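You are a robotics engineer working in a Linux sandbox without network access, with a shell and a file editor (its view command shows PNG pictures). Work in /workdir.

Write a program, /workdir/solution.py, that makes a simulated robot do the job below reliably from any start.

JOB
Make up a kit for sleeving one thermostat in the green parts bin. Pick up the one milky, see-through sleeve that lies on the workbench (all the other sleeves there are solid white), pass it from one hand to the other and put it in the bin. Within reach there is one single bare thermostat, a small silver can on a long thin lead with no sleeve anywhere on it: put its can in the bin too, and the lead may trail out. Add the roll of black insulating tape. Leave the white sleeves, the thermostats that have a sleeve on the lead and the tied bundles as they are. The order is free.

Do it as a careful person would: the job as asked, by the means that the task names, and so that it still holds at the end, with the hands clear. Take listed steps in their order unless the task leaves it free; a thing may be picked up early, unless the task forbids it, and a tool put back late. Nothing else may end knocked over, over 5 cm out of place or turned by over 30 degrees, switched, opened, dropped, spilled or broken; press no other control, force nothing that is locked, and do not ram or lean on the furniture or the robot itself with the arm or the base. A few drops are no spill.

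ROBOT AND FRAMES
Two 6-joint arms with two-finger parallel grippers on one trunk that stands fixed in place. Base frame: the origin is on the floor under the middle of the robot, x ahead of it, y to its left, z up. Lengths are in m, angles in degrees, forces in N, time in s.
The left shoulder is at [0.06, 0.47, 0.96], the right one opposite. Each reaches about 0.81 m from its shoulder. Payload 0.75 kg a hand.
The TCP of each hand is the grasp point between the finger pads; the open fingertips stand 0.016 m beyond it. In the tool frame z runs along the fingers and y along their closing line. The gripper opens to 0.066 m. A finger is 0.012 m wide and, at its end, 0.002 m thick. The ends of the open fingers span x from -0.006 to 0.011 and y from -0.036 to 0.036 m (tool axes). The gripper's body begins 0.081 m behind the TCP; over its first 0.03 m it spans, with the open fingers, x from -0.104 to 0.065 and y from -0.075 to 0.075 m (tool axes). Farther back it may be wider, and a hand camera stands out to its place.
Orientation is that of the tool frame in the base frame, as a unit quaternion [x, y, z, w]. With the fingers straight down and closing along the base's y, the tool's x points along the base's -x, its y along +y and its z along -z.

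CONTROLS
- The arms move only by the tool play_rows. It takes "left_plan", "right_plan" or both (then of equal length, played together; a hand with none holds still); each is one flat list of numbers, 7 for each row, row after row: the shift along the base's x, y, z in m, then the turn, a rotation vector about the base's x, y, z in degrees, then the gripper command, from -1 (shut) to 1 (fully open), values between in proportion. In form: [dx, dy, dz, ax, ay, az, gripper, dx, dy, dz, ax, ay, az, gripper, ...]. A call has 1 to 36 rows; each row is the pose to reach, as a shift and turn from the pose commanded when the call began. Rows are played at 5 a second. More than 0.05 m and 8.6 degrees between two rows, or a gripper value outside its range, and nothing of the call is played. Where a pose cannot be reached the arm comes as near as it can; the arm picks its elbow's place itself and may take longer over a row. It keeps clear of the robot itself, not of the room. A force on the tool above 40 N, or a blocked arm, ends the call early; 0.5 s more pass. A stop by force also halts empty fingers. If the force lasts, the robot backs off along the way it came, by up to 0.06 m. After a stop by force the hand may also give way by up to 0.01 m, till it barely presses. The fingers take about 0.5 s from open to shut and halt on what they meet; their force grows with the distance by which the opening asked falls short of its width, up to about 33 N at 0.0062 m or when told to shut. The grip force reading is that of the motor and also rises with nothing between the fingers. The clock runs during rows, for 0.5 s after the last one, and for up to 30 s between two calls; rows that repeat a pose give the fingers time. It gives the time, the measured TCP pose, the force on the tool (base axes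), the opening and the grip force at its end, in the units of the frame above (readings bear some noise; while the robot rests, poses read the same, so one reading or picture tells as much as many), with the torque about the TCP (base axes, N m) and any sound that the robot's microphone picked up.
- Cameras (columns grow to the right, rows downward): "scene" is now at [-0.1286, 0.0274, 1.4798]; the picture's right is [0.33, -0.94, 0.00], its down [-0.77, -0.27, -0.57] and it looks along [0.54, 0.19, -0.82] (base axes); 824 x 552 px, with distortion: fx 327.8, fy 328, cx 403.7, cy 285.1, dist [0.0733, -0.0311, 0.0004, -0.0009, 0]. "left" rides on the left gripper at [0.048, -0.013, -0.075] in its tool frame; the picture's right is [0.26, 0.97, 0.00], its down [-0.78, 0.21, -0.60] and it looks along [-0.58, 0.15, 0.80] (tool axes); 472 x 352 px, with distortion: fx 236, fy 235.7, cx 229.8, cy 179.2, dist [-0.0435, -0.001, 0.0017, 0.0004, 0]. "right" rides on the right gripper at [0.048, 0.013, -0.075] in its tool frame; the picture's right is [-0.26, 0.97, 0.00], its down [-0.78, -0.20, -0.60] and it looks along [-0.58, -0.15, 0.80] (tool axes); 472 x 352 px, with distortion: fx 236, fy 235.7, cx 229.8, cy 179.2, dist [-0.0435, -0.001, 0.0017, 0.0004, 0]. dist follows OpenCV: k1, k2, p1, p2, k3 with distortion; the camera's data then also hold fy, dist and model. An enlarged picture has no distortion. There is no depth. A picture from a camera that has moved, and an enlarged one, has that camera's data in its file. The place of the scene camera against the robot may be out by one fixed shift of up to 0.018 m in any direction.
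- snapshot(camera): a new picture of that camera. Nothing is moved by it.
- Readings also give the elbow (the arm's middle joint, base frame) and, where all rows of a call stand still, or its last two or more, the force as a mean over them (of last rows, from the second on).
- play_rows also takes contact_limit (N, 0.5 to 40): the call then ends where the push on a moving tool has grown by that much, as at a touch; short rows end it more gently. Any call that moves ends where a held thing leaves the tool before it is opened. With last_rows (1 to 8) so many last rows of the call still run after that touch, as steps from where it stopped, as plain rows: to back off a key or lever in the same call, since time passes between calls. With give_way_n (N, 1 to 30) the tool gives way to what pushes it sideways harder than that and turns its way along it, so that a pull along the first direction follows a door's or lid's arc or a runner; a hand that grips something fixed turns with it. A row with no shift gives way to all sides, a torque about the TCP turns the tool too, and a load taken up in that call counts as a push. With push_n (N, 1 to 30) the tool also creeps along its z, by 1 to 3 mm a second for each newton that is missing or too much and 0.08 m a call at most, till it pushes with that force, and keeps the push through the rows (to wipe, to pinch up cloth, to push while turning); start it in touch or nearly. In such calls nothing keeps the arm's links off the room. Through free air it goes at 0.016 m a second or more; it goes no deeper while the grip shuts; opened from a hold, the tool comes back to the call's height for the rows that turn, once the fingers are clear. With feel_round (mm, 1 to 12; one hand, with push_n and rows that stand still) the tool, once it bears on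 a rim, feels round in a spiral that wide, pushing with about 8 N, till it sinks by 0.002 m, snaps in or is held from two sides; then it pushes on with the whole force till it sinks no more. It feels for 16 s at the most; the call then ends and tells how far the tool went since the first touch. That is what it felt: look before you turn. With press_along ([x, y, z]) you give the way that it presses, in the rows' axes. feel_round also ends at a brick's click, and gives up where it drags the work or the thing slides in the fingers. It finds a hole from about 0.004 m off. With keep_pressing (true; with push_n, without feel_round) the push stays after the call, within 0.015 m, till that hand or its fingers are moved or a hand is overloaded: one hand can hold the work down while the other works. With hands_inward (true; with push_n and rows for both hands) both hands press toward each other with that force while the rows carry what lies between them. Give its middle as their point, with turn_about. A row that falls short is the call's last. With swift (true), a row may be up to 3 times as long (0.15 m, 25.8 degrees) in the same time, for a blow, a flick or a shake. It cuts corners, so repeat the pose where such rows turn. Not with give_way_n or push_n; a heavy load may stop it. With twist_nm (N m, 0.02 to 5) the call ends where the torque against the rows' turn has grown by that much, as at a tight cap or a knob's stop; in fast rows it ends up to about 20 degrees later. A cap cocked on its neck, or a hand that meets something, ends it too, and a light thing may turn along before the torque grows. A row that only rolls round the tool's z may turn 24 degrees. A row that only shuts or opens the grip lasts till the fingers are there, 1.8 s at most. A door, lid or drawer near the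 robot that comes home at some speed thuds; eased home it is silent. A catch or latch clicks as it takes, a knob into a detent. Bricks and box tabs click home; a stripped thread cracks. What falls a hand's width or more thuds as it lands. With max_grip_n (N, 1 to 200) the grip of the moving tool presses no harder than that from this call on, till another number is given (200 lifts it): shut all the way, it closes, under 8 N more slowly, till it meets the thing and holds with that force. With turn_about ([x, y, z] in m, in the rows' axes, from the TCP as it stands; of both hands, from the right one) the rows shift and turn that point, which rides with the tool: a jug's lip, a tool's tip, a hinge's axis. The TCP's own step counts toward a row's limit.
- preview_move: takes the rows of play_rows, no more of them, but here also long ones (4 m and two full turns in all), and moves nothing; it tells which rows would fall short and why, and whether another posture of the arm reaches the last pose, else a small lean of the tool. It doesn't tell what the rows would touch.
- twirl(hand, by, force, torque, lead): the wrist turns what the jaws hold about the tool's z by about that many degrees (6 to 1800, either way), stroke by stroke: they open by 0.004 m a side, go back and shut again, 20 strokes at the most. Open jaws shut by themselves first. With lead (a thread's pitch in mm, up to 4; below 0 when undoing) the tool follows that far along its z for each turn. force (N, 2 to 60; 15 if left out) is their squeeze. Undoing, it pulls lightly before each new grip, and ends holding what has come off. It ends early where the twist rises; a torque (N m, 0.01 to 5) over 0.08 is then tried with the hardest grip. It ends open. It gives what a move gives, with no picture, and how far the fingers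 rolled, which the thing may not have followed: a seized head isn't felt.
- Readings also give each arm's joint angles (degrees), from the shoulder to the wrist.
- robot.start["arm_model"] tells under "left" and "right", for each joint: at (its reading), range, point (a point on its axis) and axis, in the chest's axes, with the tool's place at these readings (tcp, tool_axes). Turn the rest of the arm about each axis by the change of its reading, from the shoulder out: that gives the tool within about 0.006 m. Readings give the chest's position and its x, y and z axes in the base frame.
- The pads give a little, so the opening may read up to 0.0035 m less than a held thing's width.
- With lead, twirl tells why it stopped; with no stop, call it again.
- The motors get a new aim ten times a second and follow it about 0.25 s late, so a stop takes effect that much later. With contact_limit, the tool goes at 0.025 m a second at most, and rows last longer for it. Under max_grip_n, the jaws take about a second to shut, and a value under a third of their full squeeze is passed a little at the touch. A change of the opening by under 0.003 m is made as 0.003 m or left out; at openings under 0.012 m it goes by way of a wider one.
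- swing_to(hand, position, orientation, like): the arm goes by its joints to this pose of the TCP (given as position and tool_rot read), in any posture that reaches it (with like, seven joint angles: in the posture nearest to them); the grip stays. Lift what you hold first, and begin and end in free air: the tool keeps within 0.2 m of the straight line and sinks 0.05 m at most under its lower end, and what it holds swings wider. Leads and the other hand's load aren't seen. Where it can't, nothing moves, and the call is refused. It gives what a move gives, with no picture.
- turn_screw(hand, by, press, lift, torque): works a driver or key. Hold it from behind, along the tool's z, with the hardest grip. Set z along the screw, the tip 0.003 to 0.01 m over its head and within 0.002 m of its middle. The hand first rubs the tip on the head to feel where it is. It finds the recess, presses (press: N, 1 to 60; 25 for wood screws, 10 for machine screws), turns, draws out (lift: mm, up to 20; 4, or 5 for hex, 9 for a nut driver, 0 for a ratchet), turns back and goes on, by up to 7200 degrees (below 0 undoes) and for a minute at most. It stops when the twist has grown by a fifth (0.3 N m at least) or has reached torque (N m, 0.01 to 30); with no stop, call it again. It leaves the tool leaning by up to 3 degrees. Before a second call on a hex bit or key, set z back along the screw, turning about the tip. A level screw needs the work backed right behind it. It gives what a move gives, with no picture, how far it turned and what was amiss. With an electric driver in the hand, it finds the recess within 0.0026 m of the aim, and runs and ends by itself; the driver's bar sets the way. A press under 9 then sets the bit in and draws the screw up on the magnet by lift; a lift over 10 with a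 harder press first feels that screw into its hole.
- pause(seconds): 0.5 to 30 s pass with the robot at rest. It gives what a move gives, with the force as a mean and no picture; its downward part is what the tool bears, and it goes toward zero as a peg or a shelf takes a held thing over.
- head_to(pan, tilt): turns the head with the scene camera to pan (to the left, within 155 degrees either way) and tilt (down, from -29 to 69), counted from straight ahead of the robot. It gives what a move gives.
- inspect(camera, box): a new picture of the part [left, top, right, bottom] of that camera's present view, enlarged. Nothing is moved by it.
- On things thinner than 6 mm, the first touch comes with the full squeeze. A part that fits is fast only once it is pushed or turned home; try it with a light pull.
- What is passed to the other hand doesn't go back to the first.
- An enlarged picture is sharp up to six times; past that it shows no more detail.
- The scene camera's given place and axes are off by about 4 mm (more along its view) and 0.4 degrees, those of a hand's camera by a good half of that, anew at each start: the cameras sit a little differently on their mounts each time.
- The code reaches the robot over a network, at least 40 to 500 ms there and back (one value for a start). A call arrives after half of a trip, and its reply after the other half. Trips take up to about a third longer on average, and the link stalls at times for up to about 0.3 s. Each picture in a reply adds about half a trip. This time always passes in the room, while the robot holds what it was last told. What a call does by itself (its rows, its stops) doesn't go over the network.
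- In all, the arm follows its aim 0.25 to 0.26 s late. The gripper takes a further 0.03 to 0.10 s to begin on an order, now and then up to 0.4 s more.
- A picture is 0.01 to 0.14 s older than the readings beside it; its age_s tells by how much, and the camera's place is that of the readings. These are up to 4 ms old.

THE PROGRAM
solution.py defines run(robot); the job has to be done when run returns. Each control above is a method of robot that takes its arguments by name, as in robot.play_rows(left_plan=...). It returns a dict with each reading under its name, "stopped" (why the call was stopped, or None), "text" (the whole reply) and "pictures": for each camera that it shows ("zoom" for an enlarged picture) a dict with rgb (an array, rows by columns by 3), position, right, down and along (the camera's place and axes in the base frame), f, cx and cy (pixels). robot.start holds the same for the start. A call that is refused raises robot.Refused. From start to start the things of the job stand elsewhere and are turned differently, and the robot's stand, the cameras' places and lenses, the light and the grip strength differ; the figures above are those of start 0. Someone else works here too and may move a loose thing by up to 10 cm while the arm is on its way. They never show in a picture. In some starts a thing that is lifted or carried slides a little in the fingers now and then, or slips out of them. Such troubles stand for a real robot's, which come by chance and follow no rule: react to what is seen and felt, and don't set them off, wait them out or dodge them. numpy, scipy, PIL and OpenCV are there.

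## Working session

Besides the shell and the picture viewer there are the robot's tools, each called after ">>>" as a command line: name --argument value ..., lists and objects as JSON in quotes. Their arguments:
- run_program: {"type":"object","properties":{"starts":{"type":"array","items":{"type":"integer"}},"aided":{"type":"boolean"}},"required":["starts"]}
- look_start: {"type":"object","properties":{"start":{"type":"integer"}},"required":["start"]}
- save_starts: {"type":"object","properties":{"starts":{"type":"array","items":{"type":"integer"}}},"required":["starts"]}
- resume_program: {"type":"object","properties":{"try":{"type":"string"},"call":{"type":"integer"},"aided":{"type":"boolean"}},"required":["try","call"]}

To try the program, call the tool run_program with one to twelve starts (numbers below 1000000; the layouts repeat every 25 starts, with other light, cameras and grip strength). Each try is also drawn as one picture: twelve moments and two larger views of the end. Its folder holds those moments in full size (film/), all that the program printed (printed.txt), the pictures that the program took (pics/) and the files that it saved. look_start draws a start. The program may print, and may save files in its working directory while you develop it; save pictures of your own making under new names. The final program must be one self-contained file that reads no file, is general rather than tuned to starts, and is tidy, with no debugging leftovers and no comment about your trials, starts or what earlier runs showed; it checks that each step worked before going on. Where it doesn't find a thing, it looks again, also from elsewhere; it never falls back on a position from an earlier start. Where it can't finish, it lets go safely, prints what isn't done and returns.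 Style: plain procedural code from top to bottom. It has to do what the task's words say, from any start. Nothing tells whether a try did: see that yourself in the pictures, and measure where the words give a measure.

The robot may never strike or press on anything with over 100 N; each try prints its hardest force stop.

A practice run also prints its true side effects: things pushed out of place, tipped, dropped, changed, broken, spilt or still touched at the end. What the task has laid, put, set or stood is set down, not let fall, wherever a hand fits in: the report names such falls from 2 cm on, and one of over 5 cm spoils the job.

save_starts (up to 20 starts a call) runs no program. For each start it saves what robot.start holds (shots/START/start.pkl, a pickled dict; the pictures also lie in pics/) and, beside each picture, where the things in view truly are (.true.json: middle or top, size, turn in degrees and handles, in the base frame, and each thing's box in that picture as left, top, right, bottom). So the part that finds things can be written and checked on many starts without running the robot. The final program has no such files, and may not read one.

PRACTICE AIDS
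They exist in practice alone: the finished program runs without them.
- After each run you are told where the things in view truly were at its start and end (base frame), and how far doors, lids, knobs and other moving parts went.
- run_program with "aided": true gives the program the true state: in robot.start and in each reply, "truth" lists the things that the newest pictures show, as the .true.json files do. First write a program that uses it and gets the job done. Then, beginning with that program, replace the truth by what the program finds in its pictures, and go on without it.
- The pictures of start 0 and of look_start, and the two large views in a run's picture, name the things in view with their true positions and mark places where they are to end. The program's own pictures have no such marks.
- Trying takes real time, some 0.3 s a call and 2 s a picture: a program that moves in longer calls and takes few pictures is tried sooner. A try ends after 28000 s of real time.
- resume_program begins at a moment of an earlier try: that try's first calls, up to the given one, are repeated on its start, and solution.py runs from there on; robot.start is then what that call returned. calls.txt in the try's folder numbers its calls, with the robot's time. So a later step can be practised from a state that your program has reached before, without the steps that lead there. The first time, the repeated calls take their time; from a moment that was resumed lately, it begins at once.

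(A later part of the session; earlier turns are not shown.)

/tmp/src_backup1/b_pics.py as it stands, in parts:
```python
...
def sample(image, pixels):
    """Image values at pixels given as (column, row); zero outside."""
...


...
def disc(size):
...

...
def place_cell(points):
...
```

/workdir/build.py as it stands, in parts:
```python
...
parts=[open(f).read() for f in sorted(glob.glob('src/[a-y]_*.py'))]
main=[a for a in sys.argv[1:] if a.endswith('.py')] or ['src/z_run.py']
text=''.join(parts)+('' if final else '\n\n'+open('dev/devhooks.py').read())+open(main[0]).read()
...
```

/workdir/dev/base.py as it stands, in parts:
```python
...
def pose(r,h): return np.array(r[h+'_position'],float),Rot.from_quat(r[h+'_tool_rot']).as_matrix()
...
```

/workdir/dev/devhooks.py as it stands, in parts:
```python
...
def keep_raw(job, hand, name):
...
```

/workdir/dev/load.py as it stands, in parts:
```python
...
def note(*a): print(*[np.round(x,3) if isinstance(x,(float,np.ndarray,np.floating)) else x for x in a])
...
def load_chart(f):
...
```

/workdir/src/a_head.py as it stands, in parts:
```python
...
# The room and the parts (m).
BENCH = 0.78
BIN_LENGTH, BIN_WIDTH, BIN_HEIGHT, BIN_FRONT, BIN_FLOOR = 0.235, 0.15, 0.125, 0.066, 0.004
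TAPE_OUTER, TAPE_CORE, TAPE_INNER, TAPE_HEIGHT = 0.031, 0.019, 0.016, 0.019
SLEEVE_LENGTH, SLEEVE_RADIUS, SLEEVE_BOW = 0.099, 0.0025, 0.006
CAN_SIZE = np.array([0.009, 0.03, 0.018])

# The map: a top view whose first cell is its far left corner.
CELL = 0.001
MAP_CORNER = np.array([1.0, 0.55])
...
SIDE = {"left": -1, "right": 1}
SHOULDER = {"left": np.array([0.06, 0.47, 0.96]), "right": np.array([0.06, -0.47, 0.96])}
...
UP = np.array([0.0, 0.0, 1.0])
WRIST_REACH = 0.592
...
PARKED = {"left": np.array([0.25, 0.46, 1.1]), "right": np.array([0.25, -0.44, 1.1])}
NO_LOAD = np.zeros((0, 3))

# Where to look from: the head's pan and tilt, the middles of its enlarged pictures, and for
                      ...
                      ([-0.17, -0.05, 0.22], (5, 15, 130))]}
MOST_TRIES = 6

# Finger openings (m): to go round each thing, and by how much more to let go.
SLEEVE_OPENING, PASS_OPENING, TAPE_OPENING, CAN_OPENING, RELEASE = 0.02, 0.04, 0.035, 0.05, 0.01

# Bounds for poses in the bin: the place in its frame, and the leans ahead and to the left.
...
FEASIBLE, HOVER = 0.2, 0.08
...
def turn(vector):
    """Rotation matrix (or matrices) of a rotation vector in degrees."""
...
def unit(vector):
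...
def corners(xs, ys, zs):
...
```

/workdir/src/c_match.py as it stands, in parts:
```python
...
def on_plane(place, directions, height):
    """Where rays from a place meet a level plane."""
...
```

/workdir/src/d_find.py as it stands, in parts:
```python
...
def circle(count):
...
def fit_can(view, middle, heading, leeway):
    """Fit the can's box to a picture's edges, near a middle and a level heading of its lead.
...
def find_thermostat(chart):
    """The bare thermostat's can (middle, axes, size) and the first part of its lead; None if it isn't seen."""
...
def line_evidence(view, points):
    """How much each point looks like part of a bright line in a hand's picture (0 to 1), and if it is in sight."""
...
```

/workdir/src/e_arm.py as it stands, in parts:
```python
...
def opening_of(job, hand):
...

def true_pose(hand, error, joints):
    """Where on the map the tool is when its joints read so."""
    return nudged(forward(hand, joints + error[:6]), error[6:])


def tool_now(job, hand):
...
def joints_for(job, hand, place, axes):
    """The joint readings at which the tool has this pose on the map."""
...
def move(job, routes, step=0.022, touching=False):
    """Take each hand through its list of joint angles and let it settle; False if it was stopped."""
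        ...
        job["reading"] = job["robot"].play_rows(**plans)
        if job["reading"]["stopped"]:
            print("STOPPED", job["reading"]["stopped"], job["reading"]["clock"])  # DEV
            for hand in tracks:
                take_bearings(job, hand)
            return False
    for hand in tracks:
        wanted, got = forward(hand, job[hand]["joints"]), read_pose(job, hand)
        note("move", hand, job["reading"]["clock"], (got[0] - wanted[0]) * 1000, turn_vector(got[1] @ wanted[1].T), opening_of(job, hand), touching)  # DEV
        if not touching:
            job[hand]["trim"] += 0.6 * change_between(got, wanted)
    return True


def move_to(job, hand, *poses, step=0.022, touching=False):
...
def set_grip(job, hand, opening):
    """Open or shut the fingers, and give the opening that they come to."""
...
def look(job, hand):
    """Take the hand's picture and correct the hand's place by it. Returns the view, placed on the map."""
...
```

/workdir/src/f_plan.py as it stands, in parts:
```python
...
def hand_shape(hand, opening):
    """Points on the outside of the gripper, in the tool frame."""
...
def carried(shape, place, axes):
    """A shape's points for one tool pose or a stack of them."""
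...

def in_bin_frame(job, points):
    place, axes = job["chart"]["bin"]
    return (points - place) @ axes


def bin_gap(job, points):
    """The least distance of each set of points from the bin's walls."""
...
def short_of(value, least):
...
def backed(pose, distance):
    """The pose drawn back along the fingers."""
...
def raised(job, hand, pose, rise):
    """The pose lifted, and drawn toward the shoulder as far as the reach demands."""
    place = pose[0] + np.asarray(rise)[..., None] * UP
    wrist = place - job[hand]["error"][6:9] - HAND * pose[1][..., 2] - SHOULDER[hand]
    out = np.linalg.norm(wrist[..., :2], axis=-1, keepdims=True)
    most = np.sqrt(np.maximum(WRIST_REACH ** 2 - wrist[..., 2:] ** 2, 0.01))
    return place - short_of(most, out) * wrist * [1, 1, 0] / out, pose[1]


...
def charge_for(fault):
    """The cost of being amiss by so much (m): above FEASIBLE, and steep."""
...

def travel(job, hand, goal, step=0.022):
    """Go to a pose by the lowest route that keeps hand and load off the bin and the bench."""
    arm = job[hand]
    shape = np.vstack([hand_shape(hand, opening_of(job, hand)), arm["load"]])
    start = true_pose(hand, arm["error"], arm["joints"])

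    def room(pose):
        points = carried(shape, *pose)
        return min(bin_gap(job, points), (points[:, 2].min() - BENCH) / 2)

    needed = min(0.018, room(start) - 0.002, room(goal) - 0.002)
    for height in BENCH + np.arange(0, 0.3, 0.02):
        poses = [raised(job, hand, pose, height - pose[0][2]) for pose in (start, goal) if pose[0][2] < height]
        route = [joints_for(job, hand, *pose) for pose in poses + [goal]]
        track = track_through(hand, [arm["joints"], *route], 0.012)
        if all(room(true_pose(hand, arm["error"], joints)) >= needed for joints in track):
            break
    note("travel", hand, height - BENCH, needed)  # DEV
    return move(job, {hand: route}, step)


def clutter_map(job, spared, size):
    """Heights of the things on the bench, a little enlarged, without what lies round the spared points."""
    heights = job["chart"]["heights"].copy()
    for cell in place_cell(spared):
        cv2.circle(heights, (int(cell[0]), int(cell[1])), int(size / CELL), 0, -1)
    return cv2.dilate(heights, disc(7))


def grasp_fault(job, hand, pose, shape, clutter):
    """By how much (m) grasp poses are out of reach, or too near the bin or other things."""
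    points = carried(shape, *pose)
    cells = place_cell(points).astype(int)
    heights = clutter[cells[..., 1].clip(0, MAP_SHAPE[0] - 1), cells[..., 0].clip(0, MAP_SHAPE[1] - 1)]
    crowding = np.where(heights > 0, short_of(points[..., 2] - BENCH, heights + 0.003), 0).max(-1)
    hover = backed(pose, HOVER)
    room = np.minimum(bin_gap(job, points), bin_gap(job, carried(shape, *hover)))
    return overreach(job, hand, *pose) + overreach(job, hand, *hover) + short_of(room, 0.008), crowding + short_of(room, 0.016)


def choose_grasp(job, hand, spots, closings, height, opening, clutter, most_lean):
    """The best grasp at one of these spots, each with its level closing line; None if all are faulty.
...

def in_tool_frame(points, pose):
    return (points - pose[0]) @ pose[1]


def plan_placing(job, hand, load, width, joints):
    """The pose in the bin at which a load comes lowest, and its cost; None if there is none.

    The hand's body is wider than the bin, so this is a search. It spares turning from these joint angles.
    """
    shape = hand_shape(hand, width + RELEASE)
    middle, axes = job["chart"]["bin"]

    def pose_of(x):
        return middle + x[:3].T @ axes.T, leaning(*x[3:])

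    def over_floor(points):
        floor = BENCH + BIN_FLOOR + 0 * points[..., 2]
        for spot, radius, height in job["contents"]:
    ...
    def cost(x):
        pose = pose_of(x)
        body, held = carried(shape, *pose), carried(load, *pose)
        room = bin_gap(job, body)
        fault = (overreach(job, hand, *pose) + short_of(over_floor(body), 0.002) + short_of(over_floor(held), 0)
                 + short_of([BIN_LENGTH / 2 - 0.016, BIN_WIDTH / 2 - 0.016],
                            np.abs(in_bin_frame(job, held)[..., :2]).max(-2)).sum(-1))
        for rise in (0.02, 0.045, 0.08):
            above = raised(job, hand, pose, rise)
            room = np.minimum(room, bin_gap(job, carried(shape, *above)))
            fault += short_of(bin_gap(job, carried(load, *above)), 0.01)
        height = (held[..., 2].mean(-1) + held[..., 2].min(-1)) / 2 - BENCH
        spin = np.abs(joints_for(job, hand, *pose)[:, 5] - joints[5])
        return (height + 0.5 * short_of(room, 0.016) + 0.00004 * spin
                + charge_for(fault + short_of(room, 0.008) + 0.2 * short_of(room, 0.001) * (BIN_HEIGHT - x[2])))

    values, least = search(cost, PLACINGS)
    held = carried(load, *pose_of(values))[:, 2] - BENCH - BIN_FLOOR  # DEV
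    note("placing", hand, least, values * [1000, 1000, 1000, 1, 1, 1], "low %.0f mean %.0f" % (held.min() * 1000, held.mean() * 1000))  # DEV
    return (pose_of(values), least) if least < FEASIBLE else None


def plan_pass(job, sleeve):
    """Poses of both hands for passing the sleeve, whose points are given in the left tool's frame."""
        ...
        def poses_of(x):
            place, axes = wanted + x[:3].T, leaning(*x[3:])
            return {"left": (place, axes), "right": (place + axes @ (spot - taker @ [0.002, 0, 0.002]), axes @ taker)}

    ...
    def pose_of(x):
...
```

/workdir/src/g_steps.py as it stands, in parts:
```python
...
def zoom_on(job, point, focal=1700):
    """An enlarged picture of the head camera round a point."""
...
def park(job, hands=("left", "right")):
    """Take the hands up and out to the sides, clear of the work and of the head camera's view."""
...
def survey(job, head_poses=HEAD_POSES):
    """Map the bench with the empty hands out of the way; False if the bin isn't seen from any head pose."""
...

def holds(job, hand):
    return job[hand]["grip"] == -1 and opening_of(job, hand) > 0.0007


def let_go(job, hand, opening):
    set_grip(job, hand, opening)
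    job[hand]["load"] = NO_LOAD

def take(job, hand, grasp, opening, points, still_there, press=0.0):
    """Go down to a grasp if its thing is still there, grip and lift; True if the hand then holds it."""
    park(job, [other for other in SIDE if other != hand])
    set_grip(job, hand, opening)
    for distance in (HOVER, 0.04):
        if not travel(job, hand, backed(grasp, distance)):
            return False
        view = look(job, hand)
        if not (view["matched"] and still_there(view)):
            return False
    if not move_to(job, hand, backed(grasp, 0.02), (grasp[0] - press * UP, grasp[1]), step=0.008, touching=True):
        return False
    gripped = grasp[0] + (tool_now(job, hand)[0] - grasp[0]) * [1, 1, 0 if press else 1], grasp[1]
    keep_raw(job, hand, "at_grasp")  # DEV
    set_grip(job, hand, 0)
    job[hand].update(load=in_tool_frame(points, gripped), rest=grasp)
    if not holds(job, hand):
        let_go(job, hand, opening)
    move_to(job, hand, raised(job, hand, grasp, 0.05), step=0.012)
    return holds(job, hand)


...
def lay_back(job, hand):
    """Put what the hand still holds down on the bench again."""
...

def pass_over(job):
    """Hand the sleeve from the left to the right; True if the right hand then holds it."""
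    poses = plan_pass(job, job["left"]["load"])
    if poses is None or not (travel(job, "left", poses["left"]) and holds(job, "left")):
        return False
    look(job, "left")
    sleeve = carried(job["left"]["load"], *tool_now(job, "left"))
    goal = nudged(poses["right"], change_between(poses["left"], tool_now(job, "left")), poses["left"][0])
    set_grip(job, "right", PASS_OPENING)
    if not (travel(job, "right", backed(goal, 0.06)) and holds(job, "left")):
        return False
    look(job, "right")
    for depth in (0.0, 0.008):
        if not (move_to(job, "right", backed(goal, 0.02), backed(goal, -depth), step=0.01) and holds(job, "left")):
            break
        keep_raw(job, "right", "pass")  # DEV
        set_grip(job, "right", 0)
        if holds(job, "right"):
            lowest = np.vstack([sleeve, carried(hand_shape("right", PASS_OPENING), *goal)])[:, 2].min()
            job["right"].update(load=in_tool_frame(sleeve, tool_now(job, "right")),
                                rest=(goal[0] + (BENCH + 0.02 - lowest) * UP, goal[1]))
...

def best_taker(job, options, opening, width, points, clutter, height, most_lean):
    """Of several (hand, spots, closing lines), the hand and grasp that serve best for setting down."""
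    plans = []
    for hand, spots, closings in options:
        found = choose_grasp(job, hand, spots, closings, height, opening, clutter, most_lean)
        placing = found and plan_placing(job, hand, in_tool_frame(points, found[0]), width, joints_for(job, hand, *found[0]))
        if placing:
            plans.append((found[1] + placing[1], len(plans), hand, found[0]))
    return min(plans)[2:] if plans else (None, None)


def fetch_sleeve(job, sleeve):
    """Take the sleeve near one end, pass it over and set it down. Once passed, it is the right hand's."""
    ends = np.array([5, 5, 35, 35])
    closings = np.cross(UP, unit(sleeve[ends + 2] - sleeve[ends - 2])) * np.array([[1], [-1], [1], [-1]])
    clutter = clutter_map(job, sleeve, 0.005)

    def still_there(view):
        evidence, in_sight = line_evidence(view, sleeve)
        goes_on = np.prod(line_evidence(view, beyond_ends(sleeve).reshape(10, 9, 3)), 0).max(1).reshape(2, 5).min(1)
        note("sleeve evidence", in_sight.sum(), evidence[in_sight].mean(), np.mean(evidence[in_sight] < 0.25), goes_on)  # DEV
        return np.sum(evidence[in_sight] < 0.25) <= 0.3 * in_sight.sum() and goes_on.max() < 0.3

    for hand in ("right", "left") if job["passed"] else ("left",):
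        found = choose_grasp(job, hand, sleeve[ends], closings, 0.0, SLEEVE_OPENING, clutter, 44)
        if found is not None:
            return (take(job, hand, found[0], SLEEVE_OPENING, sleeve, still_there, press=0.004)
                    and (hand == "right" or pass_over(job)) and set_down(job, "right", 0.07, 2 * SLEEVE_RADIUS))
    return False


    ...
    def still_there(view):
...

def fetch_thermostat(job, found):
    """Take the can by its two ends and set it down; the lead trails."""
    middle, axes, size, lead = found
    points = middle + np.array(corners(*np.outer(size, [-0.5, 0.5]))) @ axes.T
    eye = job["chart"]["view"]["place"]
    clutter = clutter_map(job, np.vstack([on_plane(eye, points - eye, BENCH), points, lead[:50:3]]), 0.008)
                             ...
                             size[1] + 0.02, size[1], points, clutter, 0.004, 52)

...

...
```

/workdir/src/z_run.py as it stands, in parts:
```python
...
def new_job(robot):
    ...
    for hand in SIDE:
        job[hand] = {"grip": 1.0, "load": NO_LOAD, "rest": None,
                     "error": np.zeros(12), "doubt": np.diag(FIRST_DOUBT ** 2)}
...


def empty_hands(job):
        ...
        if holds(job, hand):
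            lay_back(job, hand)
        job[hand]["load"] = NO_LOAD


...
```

View /workdir/view/a.png

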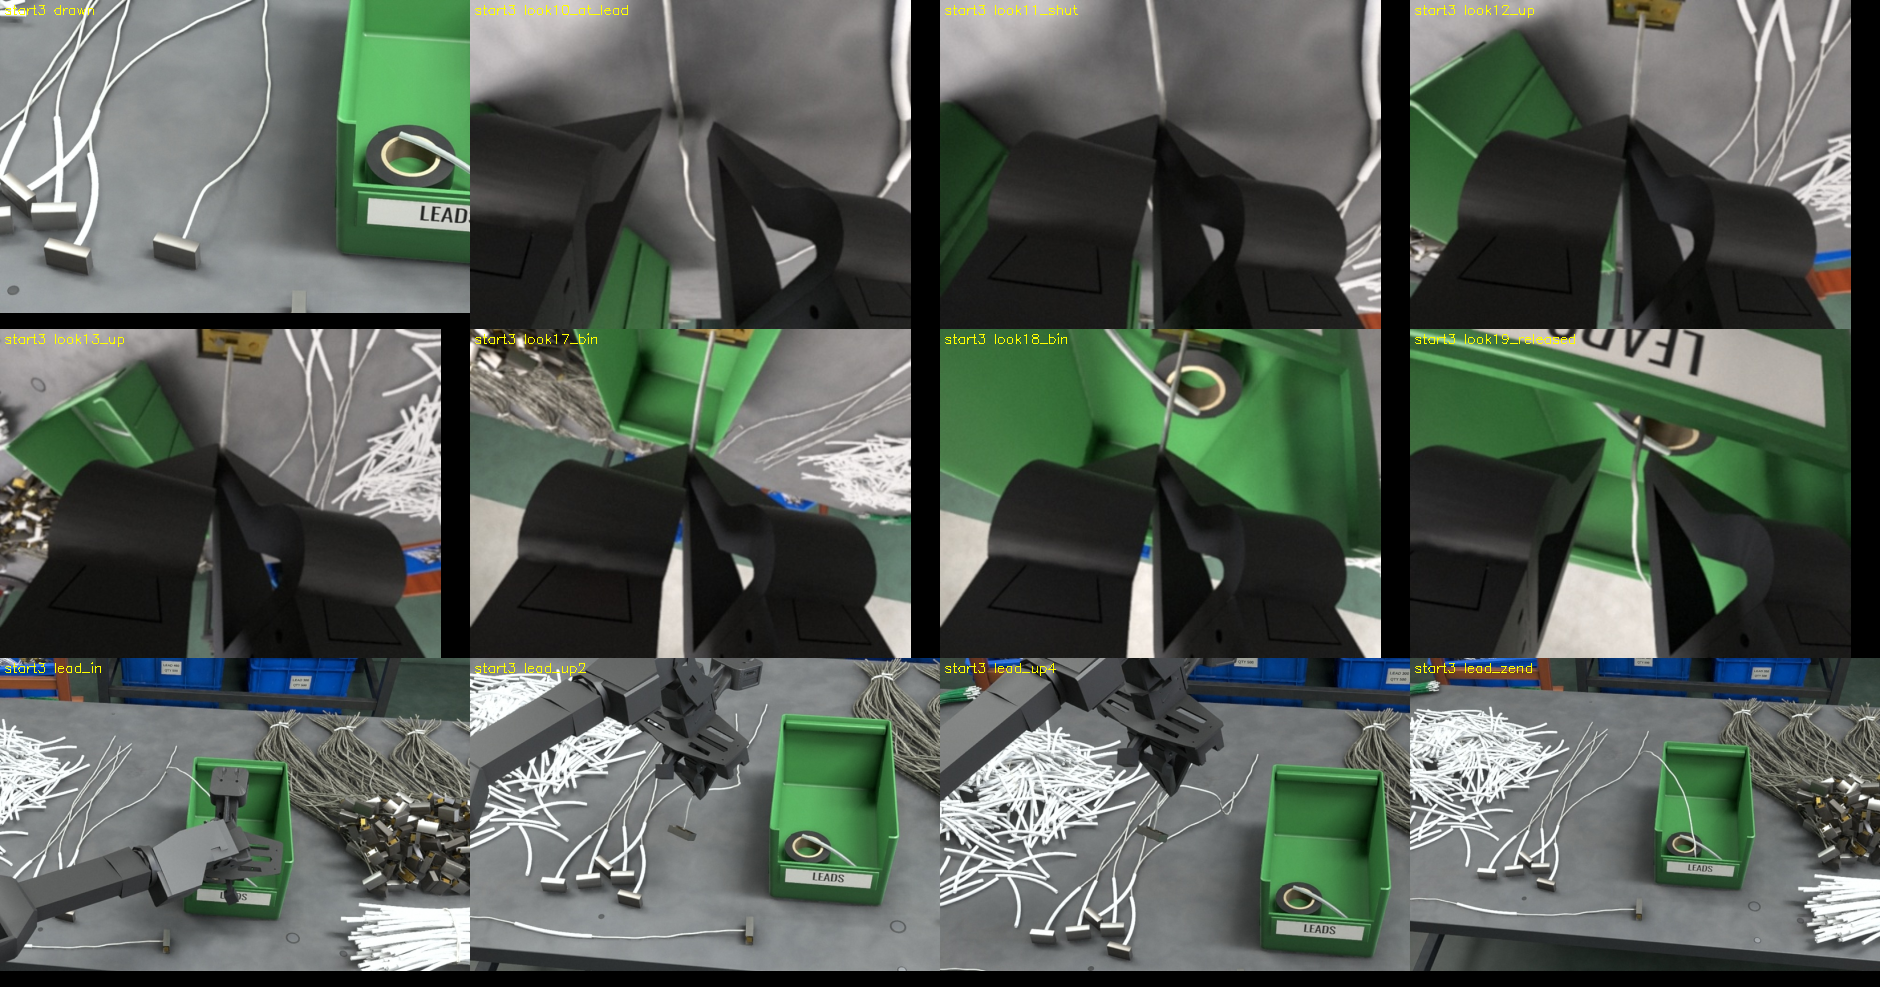

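```bash
cd /workdir && python3 - <<'EOF'
def sub(path, old, new, count=1):
    s=open(path).read()
    assert s.count(old)>=1, (path, old)
    open(path,'w').write(s.replace(old,new,count))
def between(path, a, b, new):
    s=open(path).read(); i=s.index(a); j=s.index(b,i) if b else len(s)
    open(path,'w').write(s[:i]+new+s[j:])

H,P,G,Z,E='src/a_head.py','src/f_plan.py','src/g_steps.py','src/z_run.py','src/e_arm.py'
sub(H,'''SLEEVE_OPENING, PASS_OPENING, TAPE_OPENING, CAN_OPENING, RELEASE = 0.02, 0.04, 0.035, 0.05, 0.01
''','''SLEEVE_OPENING, PASS_OPENING, TAPE_OPENING, LEAD_OPENING, RELEASE = 0.02, 0.04, 0.035, 0.024, 0.01
# Shut fingers touch at their tips only: the gap behind them widens by this much for each metre.
FINGER_TAPER = 0.2
''')
sub(H,'''CAN_SIZE = np.array([0.009, 0.03, 0.018])
''','''CAN_SIZE = np.array([0.009, 0.03, 0.018])
# The lead is pinched this far from the can, where it is this high; the can then droops by so many degrees.
LEAD_PINCH, LEAD_HEIGHT, CAN_DROOP = 0.066, 0.012, 30
''')
sub(H,'MOST_TRIES = 6','MOST_TRIES = 9')
sub(P,'''    most = np.sqrt(np.maximum(WRIST_REACH ** 2 - wrist[..., 2:] ** 2, 0.01))
''','''    reach = WRIST_REACH - 0.1 * np.clip(rise, 0, 0.14)[..., None]
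    most = np.sqrt(np.maximum(reach ** 2 - wrist[..., 2:] ** 2, 0.01))
''')
sub(P,'''def travel(job, hand, goal, step=0.022):
    """Go to a pose by the lowest route that keeps hand and load off the bin and the bench."""
''','''def route_to(job, hand, goal):
    """The lowest route to a pose that keeps hand and load off the bin and the bench."""
''')
sub(P,'''    return move(job, {hand: route}, step)
''','''    return route


def travel(job, hand, goal):
    """Go to a pose through free air; after a stop that cost no load, go on once more, slowly."""
    loaded = holds(job, hand)
    return (move(job, {hand: route_to(job, hand, goal)})
            or (holds(job, hand) == loaded and move(job, {hand: route_to(job, hand, goal)}, step=0.012)))
''')
sub(P,'''def plan_placing(job, hand, load, width, joints):''','''def plan_placing(job, hand, load, width, joints, give=0.0):''')
sub(P,'''It spares turning from these joint angles.
''','''It spares turning from these
    joint angles. A load that bends may be taken lower than the floor by its give.
''')
sub(P,'short_of(over_floor(held), 0)','short_of(over_floor(held), -give)')
sub(P,'''taker @ [0.002, 0, 0.002]''','''taker @ [0.002, 0, 0.006]''')
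open(P,'a').write('''

def plan_drawing(job, grasp, shape, thermostat, clutter):
    """The pose to which to draw the can so that its lead lies free and in easy reach; None if it won't gain."""
    middle, axes = thermostat[:2]
    shifts = np.array(corners(np.arange(-0.22, 0.001, 0.01), np.arange(-0.06, 0.091, 0.01), [0])) @ axes.T
    patch = np.array(corners(np.arange(-0.025, 0.09, 0.005), np.arange(-0.035, 0.036, 0.005), [0])) @ axes.T
    crowded = sample(clutter, place_cell(middle + shifts[:, None] + patch)) > 0
    fault, crowding = grasp_fault(job, "left", (grasp[0] + shifts, np.tile(grasp[1], (len(shifts), 1, 1))), shape, clutter)
    pinches = middle + shifts + LEAD_PINCH * axes[:, 0]
    cost = (charge_for(fault + short_of(middle[0] + shifts[:, 0], BENCH_EDGE + 0.05)) + 2 * crowding + 0.5 * crowded.mean(1)
            + short_of(0.58, np.linalg.norm((pinches - SHOULDER["left"])[:, :2], axis=1))
            + short_of(bin_gap(job, pinches[:, None]) , 0.05) + 0.1 * np.linalg.norm(shifts, axis=1))
    best = np.argmin(cost)
    note("drawing", shifts[best], cost[best], crowded[best].mean(), in_bin_frame(job, pinches[best]))  # DEV
    return (grasp[0] + shifts[best], grasp[1]) if cost[best] < FEASIBLE and np.linalg.norm(shifts[best]) > 0.025 else None
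''')
sub(P,'''            + short_of(bin_gap(job, pinches[:, None]) , 0.05) + 0.1''','''            + short_of(in_bin_frame(job, pinches)[:, 1], BIN_WIDTH / 2 + 0.095) + 0.1''')
sub(H,'BENCH = 0.78\n','BENCH, BENCH_EDGE = 0.78, 0.345\n')

# holds goes to the arm's part
sub(G,'''def holds(job, hand):
    return job[hand]["grip"] == -1 and opening_of(job, hand) > 0.0007


''','')
sub(E,'''def true_pose(''','''def holds(job, hand):
    """Whether the hand has its load. A lead is too thin to show in the opening."""
    return len(job[hand]["load"]) > 0 and (job[hand]["thin"] or opening_of(job, hand) > 0.0006)


def true_pose(''')
sub(Z,'"load": NO_LOAD, "rest": None,','"load": NO_LOAD, "thin": False, "rest": None,')

between(G,'def take(','def pass_over','''def take(job, hand, grasp, opening, points, still_there, press=0.0, thin=False):
    """Go down to a grasp if its thing is still there, grip and lift; True if the hand then holds it."""
    park(job, [other for other in SIDE if other != hand])
    set_grip(job, hand, opening)
    for distance in (HOVER, 0.04):
        if not travel(job, hand, backed(grasp, distance)):
            return False
        view = look(job, hand)
        if not (view["matched"] and still_there(view)):
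            return False
    if not move_to(job, hand, backed(grasp, 0.02), (grasp[0] - press * UP, grasp[1]), step=0.008, touching=True):
        return False
    gripped = grasp[0] + (tool_now(job, hand)[0] - grasp[0]) * [1, 1, 0 if press else 1], grasp[1]
    keep_raw(job, hand, "at_grasp")  # DEV
    set_grip(job, hand, 0)
    job[hand].update(load=in_tool_frame(points, gripped), thin=thin, rest=grasp)
    if not holds(job, hand):
        let_go(job, hand, opening)
    move_to(job, hand, raised(job, hand, grasp, 0.09 if thin else 0.05), step=0.012)
    return holds(job, hand)


def set_down(job, hand, size, height, give=0.0):
    """Put what the hand holds in the bin, where it takes up this radius and height; True if it was let go there."""
    arm = job[hand]
    for _ in range(3):
        plan = holds(job, hand) and plan_placing(job, hand, arm["load"], opening_of(job, hand), arm["joints"], give)
        if not plan:
            break
        points = carried(arm["load"], *plan[0])
        rise = BENCH + BIN_HEIGHT + 0.02 - points[:, 2].min()
        way_in = [raised(job, hand, plan[0], part) for part in np.linspace(rise, 0, 6)]
        if not (travel(job, hand, way_in[0]) and holds(job, hand)):
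            continue
        if not look(job, hand)["matched"]:
            travel(job, hand, raised(job, hand, arm["rest"], 0.09))
            survey(job)
            continue
        lowered = move_to(job, hand, *way_in, step=0.012) and holds(job, hand)
        keep_raw(job, hand, "in_bin")  # DEV
        if lowered:
            let_go(job, hand, opening_of(job, hand) + RELEASE + 0.002)
            job["contents"].append((in_bin_frame(job, points).mean(0)[:2], size, height))
        above = [pose for pose in way_in[:0:-1] if pose[0][2] > tool_now(job, hand)[0][2] + 0.005]
        move_to(job, hand, *above, way_in[0], step=0.015)
        if lowered:
            return True
    return False


def lay_down(job, hand):
    """Put what the hand holds down on the bench, at its pose of rest."""
    rest = job[hand]["rest"]
    travel(job, hand, raised(job, hand, rest, 0.05))
    if holds(job, hand):
        move_to(job, hand, rest, step=0.008, touching=True)
        let_go(job, hand, opening_of(job, hand) + RELEASE + 0.005)
        move_to(job, hand, raised(job, hand, rest, 0.05), step=0.012)


def grip_sleeve(job, goal):
    """Shut the right hand on the offered sleeve, at the depth where the fingers' taper holds it well."""
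    depth, spare_depths = 0.0, [-0.009, 0.009]
    for _ in range(4):
        if not (move_to(job, "right", backed(goal, -depth), step=0.01) and holds(job, "left")):
            return False
        keep_raw(job, "right", "pass")  # DEV
        opening = set_grip(job, "right", 0)
        if opening > 0.0015:
            return True
        set_grip(job, "right", PASS_OPENING)
        if opening > 0.0003:
            depth -= (0.0025 - opening) / FINGER_TAPER
        elif spare_depths:
            depth = spare_depths.pop(0)
        else:
            break
    return False


''')
between(G,'    for depth in (0.0, 0.008):','def best_taker','''    if not (move_to(job, "right", backed(goal, 0.02), step=0.01) and grip_sleeve(job, goal)):
        move_to(job, "right", backed(goal, 0.06), step=0.012)
        park(job, ["right"])
        return False
    lowest = np.vstack([sleeve, carried(hand_shape("right", PASS_OPENING), *goal)])[:, 2].min()
    gripped = backed(goal, 0.001 * 0)
    job["right"].update(load=in_tool_frame(sleeve, goal), thin=False, rest=(goal[0] + (BENCH + 0.01 - lowest) * UP, goal[1]))
    let_go(job, "left", PASS_OPENING)
    move_to(job, "left", backed(poses["left"], 0.06), step=0.012)
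    job["passed"] |= holds(job, "right")
    park(job, ["left"])
    return holds(job, "right")


''')
sub(G,'''    gripped = backed(goal, 0.001 * 0)
''','')
sub(G,'set_down(job, "right", 0.07, 2 * SLEEVE_RADIUS))','set_down(job, "right", 0.07, 2 * SLEEVE_RADIUS, give=0.007))')
between(G,'def fetch_thermostat',None,'''def can_corners(middle, axes, size):
    return middle + np.array(corners(*np.outer(size, [-0.5, 0.5]))) @ axes.T


def can_shows(view, thermostat, least=0.35):
    middle, axes = thermostat[:2]
    share, seen, *_ = fit_can(view, middle, axes[:, 0], 0.004)
    note("can seen", share, (seen - middle) * 1000)  # DEV
    return share > least


def fetch_thermostat(job, thermostat):
    """Carry the thermostat by its lead, on which the can hangs down to the bin's floor.

    Where the lead is too far or among others, draw the can to a better place instead.
    """
    middle, axes, size, lead = thermostat
    eye, can = job["chart"]["view"]["place"], can_corners(middle, axes, size)
    clutter = clutter_map(job, np.vstack([on_plane(eye, can - eye, BENCH), can]), 0.009, lead)
    line = on_plane(eye, lead - eye, BENCH + LEAD_HEIGHT)
    index = max(np.argmax(np.linalg.norm(line - middle, axis=1) > LEAD_PINCH), 8)
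    pinch, closing = line[index], np.cross(UP, unit(line[index + 8] - line[index - 8]))
    free = sample(clutter, place_cell(pinch + np.outer(np.linspace(-0.016, 0.016, 17), closing))).max() == 0
    found = free and choose_grasp(job, "left", pinch[None], closing[None], 0.002, LEAD_OPENING, clutter, 24)
    if found:
        drooped = turn(-CAN_DROOP * closing) @ np.column_stack([np.cross(closing, UP), closing, UP])
        hanging = can_corners(pinch + drooped @ [-LEAD_PINCH + 0.004, 0, 0], drooped, size + [0, 0.012, 0.008])
        return (take(job, "left", found[0], LEAD_OPENING, hanging, lambda view: lead_shows(view, line, index), thin=True)
                and lifted(job, thermostat) and set_down(job, "left", 0.03, size[2], give=0.01))
    opening = size[1] + 0.02
    found = choose_grasp(job, "left", np.array([middle] * 2), np.outer([1, -1], axes[:, 1]), 0.004, opening, clutter, 52)
    rest = found and plan_drawing(job, found[0], hand_shape("left", opening), thermostat, clutter)
    if rest and take(job, "left", found[0], opening, can, lambda view: can_shows(view, thermostat)):
        job["left"]["rest"] = rest
        lay_down(job, "left")
    return False


def lead_shows(view, line, index):
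    """Whether a hand's picture shows the lead within a few millimetres of where it is to be pinched."""
    part = line[max(index - 30, 0):index + 10:2]
    across = np.cross(UP, unit(part[-1] - part[0]))
    evidence, in_sight = line_evidence(view, part[:, None] + np.outer(np.linspace(-0.005, 0.005, 11), across))
    note("lead evidence", in_sight[:, 5].sum(), (evidence * in_sight).max(1))  # DEV
    return np.sum((evidence * in_sight).max(1) > 0.25) >= 0.7 * in_sight.all(1).sum()


def lifted(job, thermostat):
    """Whether the can has left its place, as the head camera sees it; if not, the hand opens."""
    view = zoom_on(job, thermostat[0])
    if can_shows(dict(view, place=view["place"] + job["chart"]["lift"] * UP), thermostat, least=0.45):
        let_go(job, "left", LEAD_OPENING)
    return holds(job, "left")
''')
between(P,'def clutter_map','def grasp_fault','''def clutter_map(job, spared, size, lead=()):
    """Heights of the things on the bench, a little enlarged, without what lies round the spared points or on a lead."""
    heights = job["chart"]["heights"].copy()
    for points, radius in ((spared, size), (lead, 0.003)):
        for point in points:
            cv2.circle(heights, tuple(int(n) for n in place_cell(point).round()), round(radius / CELL), 0, -1)
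    return cv2.dilate(heights, disc(7))


''')
sub(Z,'lay_back(job, hand)','lay_down(job, hand)')
sub(E,'''opening_of(job, hand), touching)  # DEV''','''opening_of(job, hand), touching, "F %.0f" % np.linalg.norm(job["reading"][hand + "_ft_force"]))  # DEV''')
EOF
cat > dev/t10.py <<'EOF'
exec(open('dev/load.py').read())
np.set_printoptions(precision=3)
def take(job,hand,grasp,opening,points,still_there,press=0,thin=False):
    job[hand]['load']=in_tool_frame(points,grasp);print('TAKE',hand,grasp[0],grasp[1][:,2],job[hand]['load'].mean(0)*1000);job['g']=grasp;return True
def lay_down(job,hand): print('REST',job[hand]['rest'][0])
def lifted(*a): return True
def set_down(job,hand,size,height,give=0):
    plan_placing(job,hand,job[hand]['load'],0,joints_for(job,hand,*job['g']),give)
for f in sys.argv[1:]:
    ch=load_chart(f); job={'chart':ch,'contents':[]}
    for h in SIDE: job[h]={'error':pickle.load(open(f,'rb'))['errors'][h],'load':NO_LOAD}
    print(f);t=time.time();fetch_thermostat(job,find_thermostat(ch));print('   %.1fs'%(time.time()-t))
EOF
ls runs/015_start*/chart*.pkl | tr '\n' ' '; python3 dev/t10.py runs/015_start1/chart23.pkl runs/015_start2/chart31.pkl runs/015_start3/chart23.pkl runs/015_start6/chart2[3-5].pkl runs/016_start3/chart07.pkl runs/017_start3/chart07.pkl
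```

```text
runs/015_start1/chart01.pkl runs/015_start1/chart12.pkl runs/015_start1/chart23.pkl runs/015_start1/chart31.pkl runs/015_start2/chart01.pkl runs/015_start2/chart12.pkl runs/015_start2/chart22.pkl runs/015_start2/chart31.pkl runs/015_start2/chart39.pkl runs/015_start3/chart01.pkl runs/015_start3/chart12.pkl runs/015_start3/chart23.pkl runs/015_start3/chart31.pkl runs/015_start6/chart01.pkl runs/015_start6/chart10.pkl runs/015_start6/chart13.pkl runs/015_start6/chart24.pkl runs/015_start6/chart32.pkl runs/015_start1/chart23.pkl
[0.647 0.186 0.78 ] ahead 1.00 around 0.07 281 thin 0.91 share 0.77 score 168
grasp left [  0 -24 -12] 0.426 0.042 0.0
grasp left [  0 -16   0] 0.004 0.0 0.0
drawing [-0.131  0.007  0.   ] 0.013 0.0 [-0.032  0.18   0.009]
TAKE left [0.623 0.187 0.802] [ 0.27  -0.056 -0.961] [ 2.    -0.    12.519]
REST [0.491 0.194 0.802]
   0.6s
runs/015_start2/chart31.pkl
[0.574 0.338 0.78 ] ahead 0.91 around 0.39 366 thin 0.69 share 0.44 score 42
[0.574 0.338 0.78 ] ahead 0.91 around 0.39 366 thin 0.69 share 0.44 score 42
[0.633 0.21  0.78 ] ahead 1.00 around 0.05 283 thin 0.91 share 0.74 score 162
[0.574 0.338 0.78 ] ahead 0.91 around 0.39 366 thin 0.69 share 0.44 score 42
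[0.574 0.338 0.78 ] ahead 0.61 around 0.43 366 thin 0.69 share 0.44 score 39
grasp left [  0 -24 -12] 0.017 0.0 0.0
TAKE left [0.672 0.195 0.803] [ 0.432 -0.122 -0.894] [63.385 -6.445 16.832]
placing left 0.001 [ -5.964 -41.807  60.681  28.02  -31.305 -65.631] low -10 mean 2
   3.8s
runs/015_start3/chart23.pkl
[0.695 0.143 0.78 ] ahead 1.00 around 0.03 280 thin 0.88 share 0.66 score 141
grasp left [  0 -24 -12] 0.869 0.13 0.0
grasp left [  0 -28   0] 0.006 0.0 0.0
drawing [-0.184  0.006  0.   ] 0.034 0.003 [-0.086  0.173  0.009]
TAKE left [0.666 0.145 0.802] [ 0.454 -0.118 -0.883] [ 2.     0.    13.527]
REST [0.482 0.152 0.802]
   0.5s
runs/015_start6/chart24.pkl
[0.643 0.105 0.78 ] ahead 1.00 around 0.03 281 thin 0.90 share 0.77 score 170
grasp left [  0 -24 -12] 0.794 0.115 0.0
grasp left [  0 -24   0] 0.005 0.0 0.0
drawing [-0.184  0.003  0.   ] 0.02 0.003 [-0.085  0.172  0.009]
TAKE left [0.617 0.108 0.802] [ 0.395 -0.096 -0.914] [ 2.     0.    13.198]
REST [0.432 0.111 0.802]
   0.6s
runs/016_start3/chart07.pkl
[0.541 0.125 0.78 ] ahead 1.00 around 0.03 434 thin 0.97 share 0.69 score 164
grasp left [  0 -24   0] 0.005 0.0 0.0
TAKE left [0.583 0.111 0.8  ] [ 0.336 -0.229 -0.914] [63.66   0.    14.206]
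placing left 0.012 [-60.826 -46.057  72.766  38.124 -34.684 -54.932] low -3 mean 11
   3.5s
runs/017_start3/chart07.pkl
[0.525 0.136 0.78 ] ahead 1.00 around 0.03 453 thin 0.97 share 0.72 score 172
grasp left [  0 -12   0] 0.002 0.0 0.0
TAKE left [0.568 0.119 0.799] [ 0.168 -0.122 -0.978] [60.966 -0.    26.211]
placing left 0.008 [-66.981  14.797  69.268  51.684  -4.81   -4.983] low -8 mean 1
   3.1s
```

```bash
cd /workdir && python3 - <<'EOF'
def sub(path, old, new, count=1):
    s=open(path).read()
    assert s.count(old)>=1, (path, old)
    open(path,'w').write(s.replace(old,new,count))
H,P,G,Z,E='src/a_head.py','src/f_plan.py','src/g_steps.py','src/z_run.py','src/e_arm.py'
sub(H,'NO_LOAD = np.zeros((0, 3))\n','')
sub(H,'''# The lead is pinched this far from the can, where it is this high; the can then droops by so many degrees.
LEAD_PINCH, LEAD_HEIGHT, CAN_DROOP = 0.066, 0.012, 30
''','''# The lead is pinched this far from the can, where it still stands this high off the bench.
LEAD_PINCH, LEAD_HEIGHT = 0.066, 0.012
# A can that hangs on it: how its weight bends the lead, and the room that it needs.
CAN_DROOP, CAN_SWING = 1.1, np.array([0.018, 0.018, 0.008])
''')
sub(E,'''    return len(job[hand]["load"]) > 0 and (job[hand]["thin"] or opening_of(job, hand) > 0.0006)''',
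'''    load = job[hand]["load"]
    return load is not None and (load["dangles"] or opening_of(job, hand) > 0.0006)''')
sub(Z,'"load": NO_LOAD, "thin": False,','"load": None,')
sub(Z,'= NO_LOAD','= None')
sub(G,'= NO_LOAD','= None')
sub(P,'''def in_tool_frame(points, pose):
    return (points - pose[0]) @ pose[1]


''','')
sub(P,'''def in_bin_frame(''','''def make_load(points, grasp, dangles=False):
    """A thing's points as they ride with the tool; of a can that dangles on its lead, its middle alone."""
    return {"points": (points - grasp[0]) @ grasp[1], "dangles": dangles}


def load_points(load, pose):
    """Where a load is for one tool pose or a stack of them."""
    points = carried(load["points"], *pose)
    if not load["dangles"]:
        return points
    place = pose[0][..., None, :]
    middle = place + 0.96 * np.linalg.norm(load["points"]) * unit(unit(points - place) - CAN_DROOP * UP)
    return middle + corners(*np.outer(CAN_SWING, [-1, 1]))


def in_bin_frame(''')
sub(P,'''    shape = np.vstack([hand_shape(hand, opening_of(job, hand)), arm["load"]])
''','''    shape = hand_shape(hand, opening_of(job, hand))
''')
sub(P,'''        points = carried(shape, *pose)
        return min(bin_gap''','''        points = carried(shape, *pose)
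        if holds(job, hand):
            points = np.vstack([points, load_points(arm["load"], pose)])
        return min(bin_gap''')
sub(P,'carried(shape, *pose), carried(load, *pose)','carried(shape, *pose), load_points(load, pose)')
sub(P,'bin_gap(job, carried(load, *above))','bin_gap(job, load_points(load, above))')
sub(P,'held = carried(load, *pose_of(values))','held = load_points(load, pose_of(values))')
sub(G,'press=0.0, thin=False):','press=0.0, dangles=False):')
sub(G,'load=in_tool_frame(points, gripped), thin=thin, rest=grasp','load=make_load(points, gripped, dangles), rest=grasp')
sub(G,'0.09 if thin else 0.05','0.09 if dangles else 0.05')
sub(G,'points = carried(arm["load"], *plan[0])','points = load_points(arm["load"], plan[0])')
sub(G,'plan_pass(job, job["left"]["load"])','plan_pass(job, job["left"]["load"]["points"])')
sub(G,'sleeve = carried(job["left"]["load"], *tool_now(job, "left"))','sleeve = load_points(job["left"]["load"], tool_now(job, "left"))')
sub(G,'load=in_tool_frame(sleeve, goal), thin=False,','load=make_load(sleeve, goal),')
sub(G,'in_tool_frame(points, found[0])','make_load(points, found[0])')
sub(G,'''    free = sample(clutter, place_cell(pinch + np.outer(np.linspace(-0.016, 0.016, 17), closing))).max() == 0
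''','''    heading = np.cross(closing, UP)
    sweep = np.array(corners(np.arange(-8, 9, 2), np.arange(-14, 15, 2), [0])) * CELL @ [heading, closing, UP]
    free = sample(clutter, place_cell(pinch + sweep)).max() == 0
''')
sub(G,'''        drooped = turn(-CAN_DROOP * closing) @ np.column_stack([np.cross(closing, UP), closing, UP])
        hanging = can_corners(pinch + drooped @ [-LEAD_PINCH + 0.004, 0, 0], drooped, size + [0, 0.012, 0.008])
        return (take(job, "left", found[0], LEAD_OPENING, hanging, lambda view: lead_shows(view, line, index), thin=True)
''','''        straight = pinch[None] - LEAD_PINCH * heading - 0.003 * UP
        return (take(job, "left", found[0], LEAD_OPENING, straight, lambda view: lead_shows(view, line, index), dangles=True)
''')
sub(G,'''def can_corners(middle, axes, size):
    return middle + np.array(corners(*np.outer(size, [-0.5, 0.5]))) @ axes.T


''','')
sub(G,'''    eye, can = job["chart"]["view"]["place"], can_corners(middle, axes, size)
''','''    can = middle + np.array(corners(*np.outer(size, [-0.5, 0.5]))) @ axes.T
    eye = job["chart"]["view"]["place"]
''')
s=open('dev/t10.py').read()
s=s.replace("thin=False","dangles=False").replace("in_tool_frame(points,grasp)","make_load(points,grasp,dangles)").replace("job[hand]['load'].mean(0)","job[hand]['load']['points'].mean(0)").replace('NO_LOAD','None')
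open('dev/t10.py','w').write(s)
EOF
python3 dev/t10.py runs/015_start2/chart31.pkl runs/016_start3/chart07.pkl runs/017_start3/chart07.pkl | grep -v ahead; python3 build.py
```

```text
runs/015_start2/chart31.pkl
grasp left [  0 -24 -12] 0.017 0.0 0.0
TAKE left [0.672 0.195 0.803] [ 0.432 -0.122 -0.894] [ 63.488  -0.624 -13.193]
placing left -0.001 [ 35.133 -39.219  56.852  43.489 -29.28  -70.322] low -10 mean -2
   3.7s
runs/016_start3/chart07.pkl
grasp left [  0 -24   0] 0.005 0.0 0.0
TAKE left [0.583 0.111 0.8  ] [ 0.336 -0.229 -0.914] [ 63.514  -0.    -16.379]
placing left 0.016 [-61.277 -26.553  69.988  34.519 -29.457 -62.735] low 3 mean 11
   3.2s
runs/017_start3/chart07.pkl
grasp left [  0 -12   0] 0.002 0.0 0.0
TAKE left [0.568 0.119 0.799] [ 0.168 -0.122 -0.978] [67.181 -0.    -3.736]
placing left 0.012 [-64.969 -33.567  70.255  30.274 -34.971 -65.074] low -1 mean 7
   3.1s
1546 lines
```

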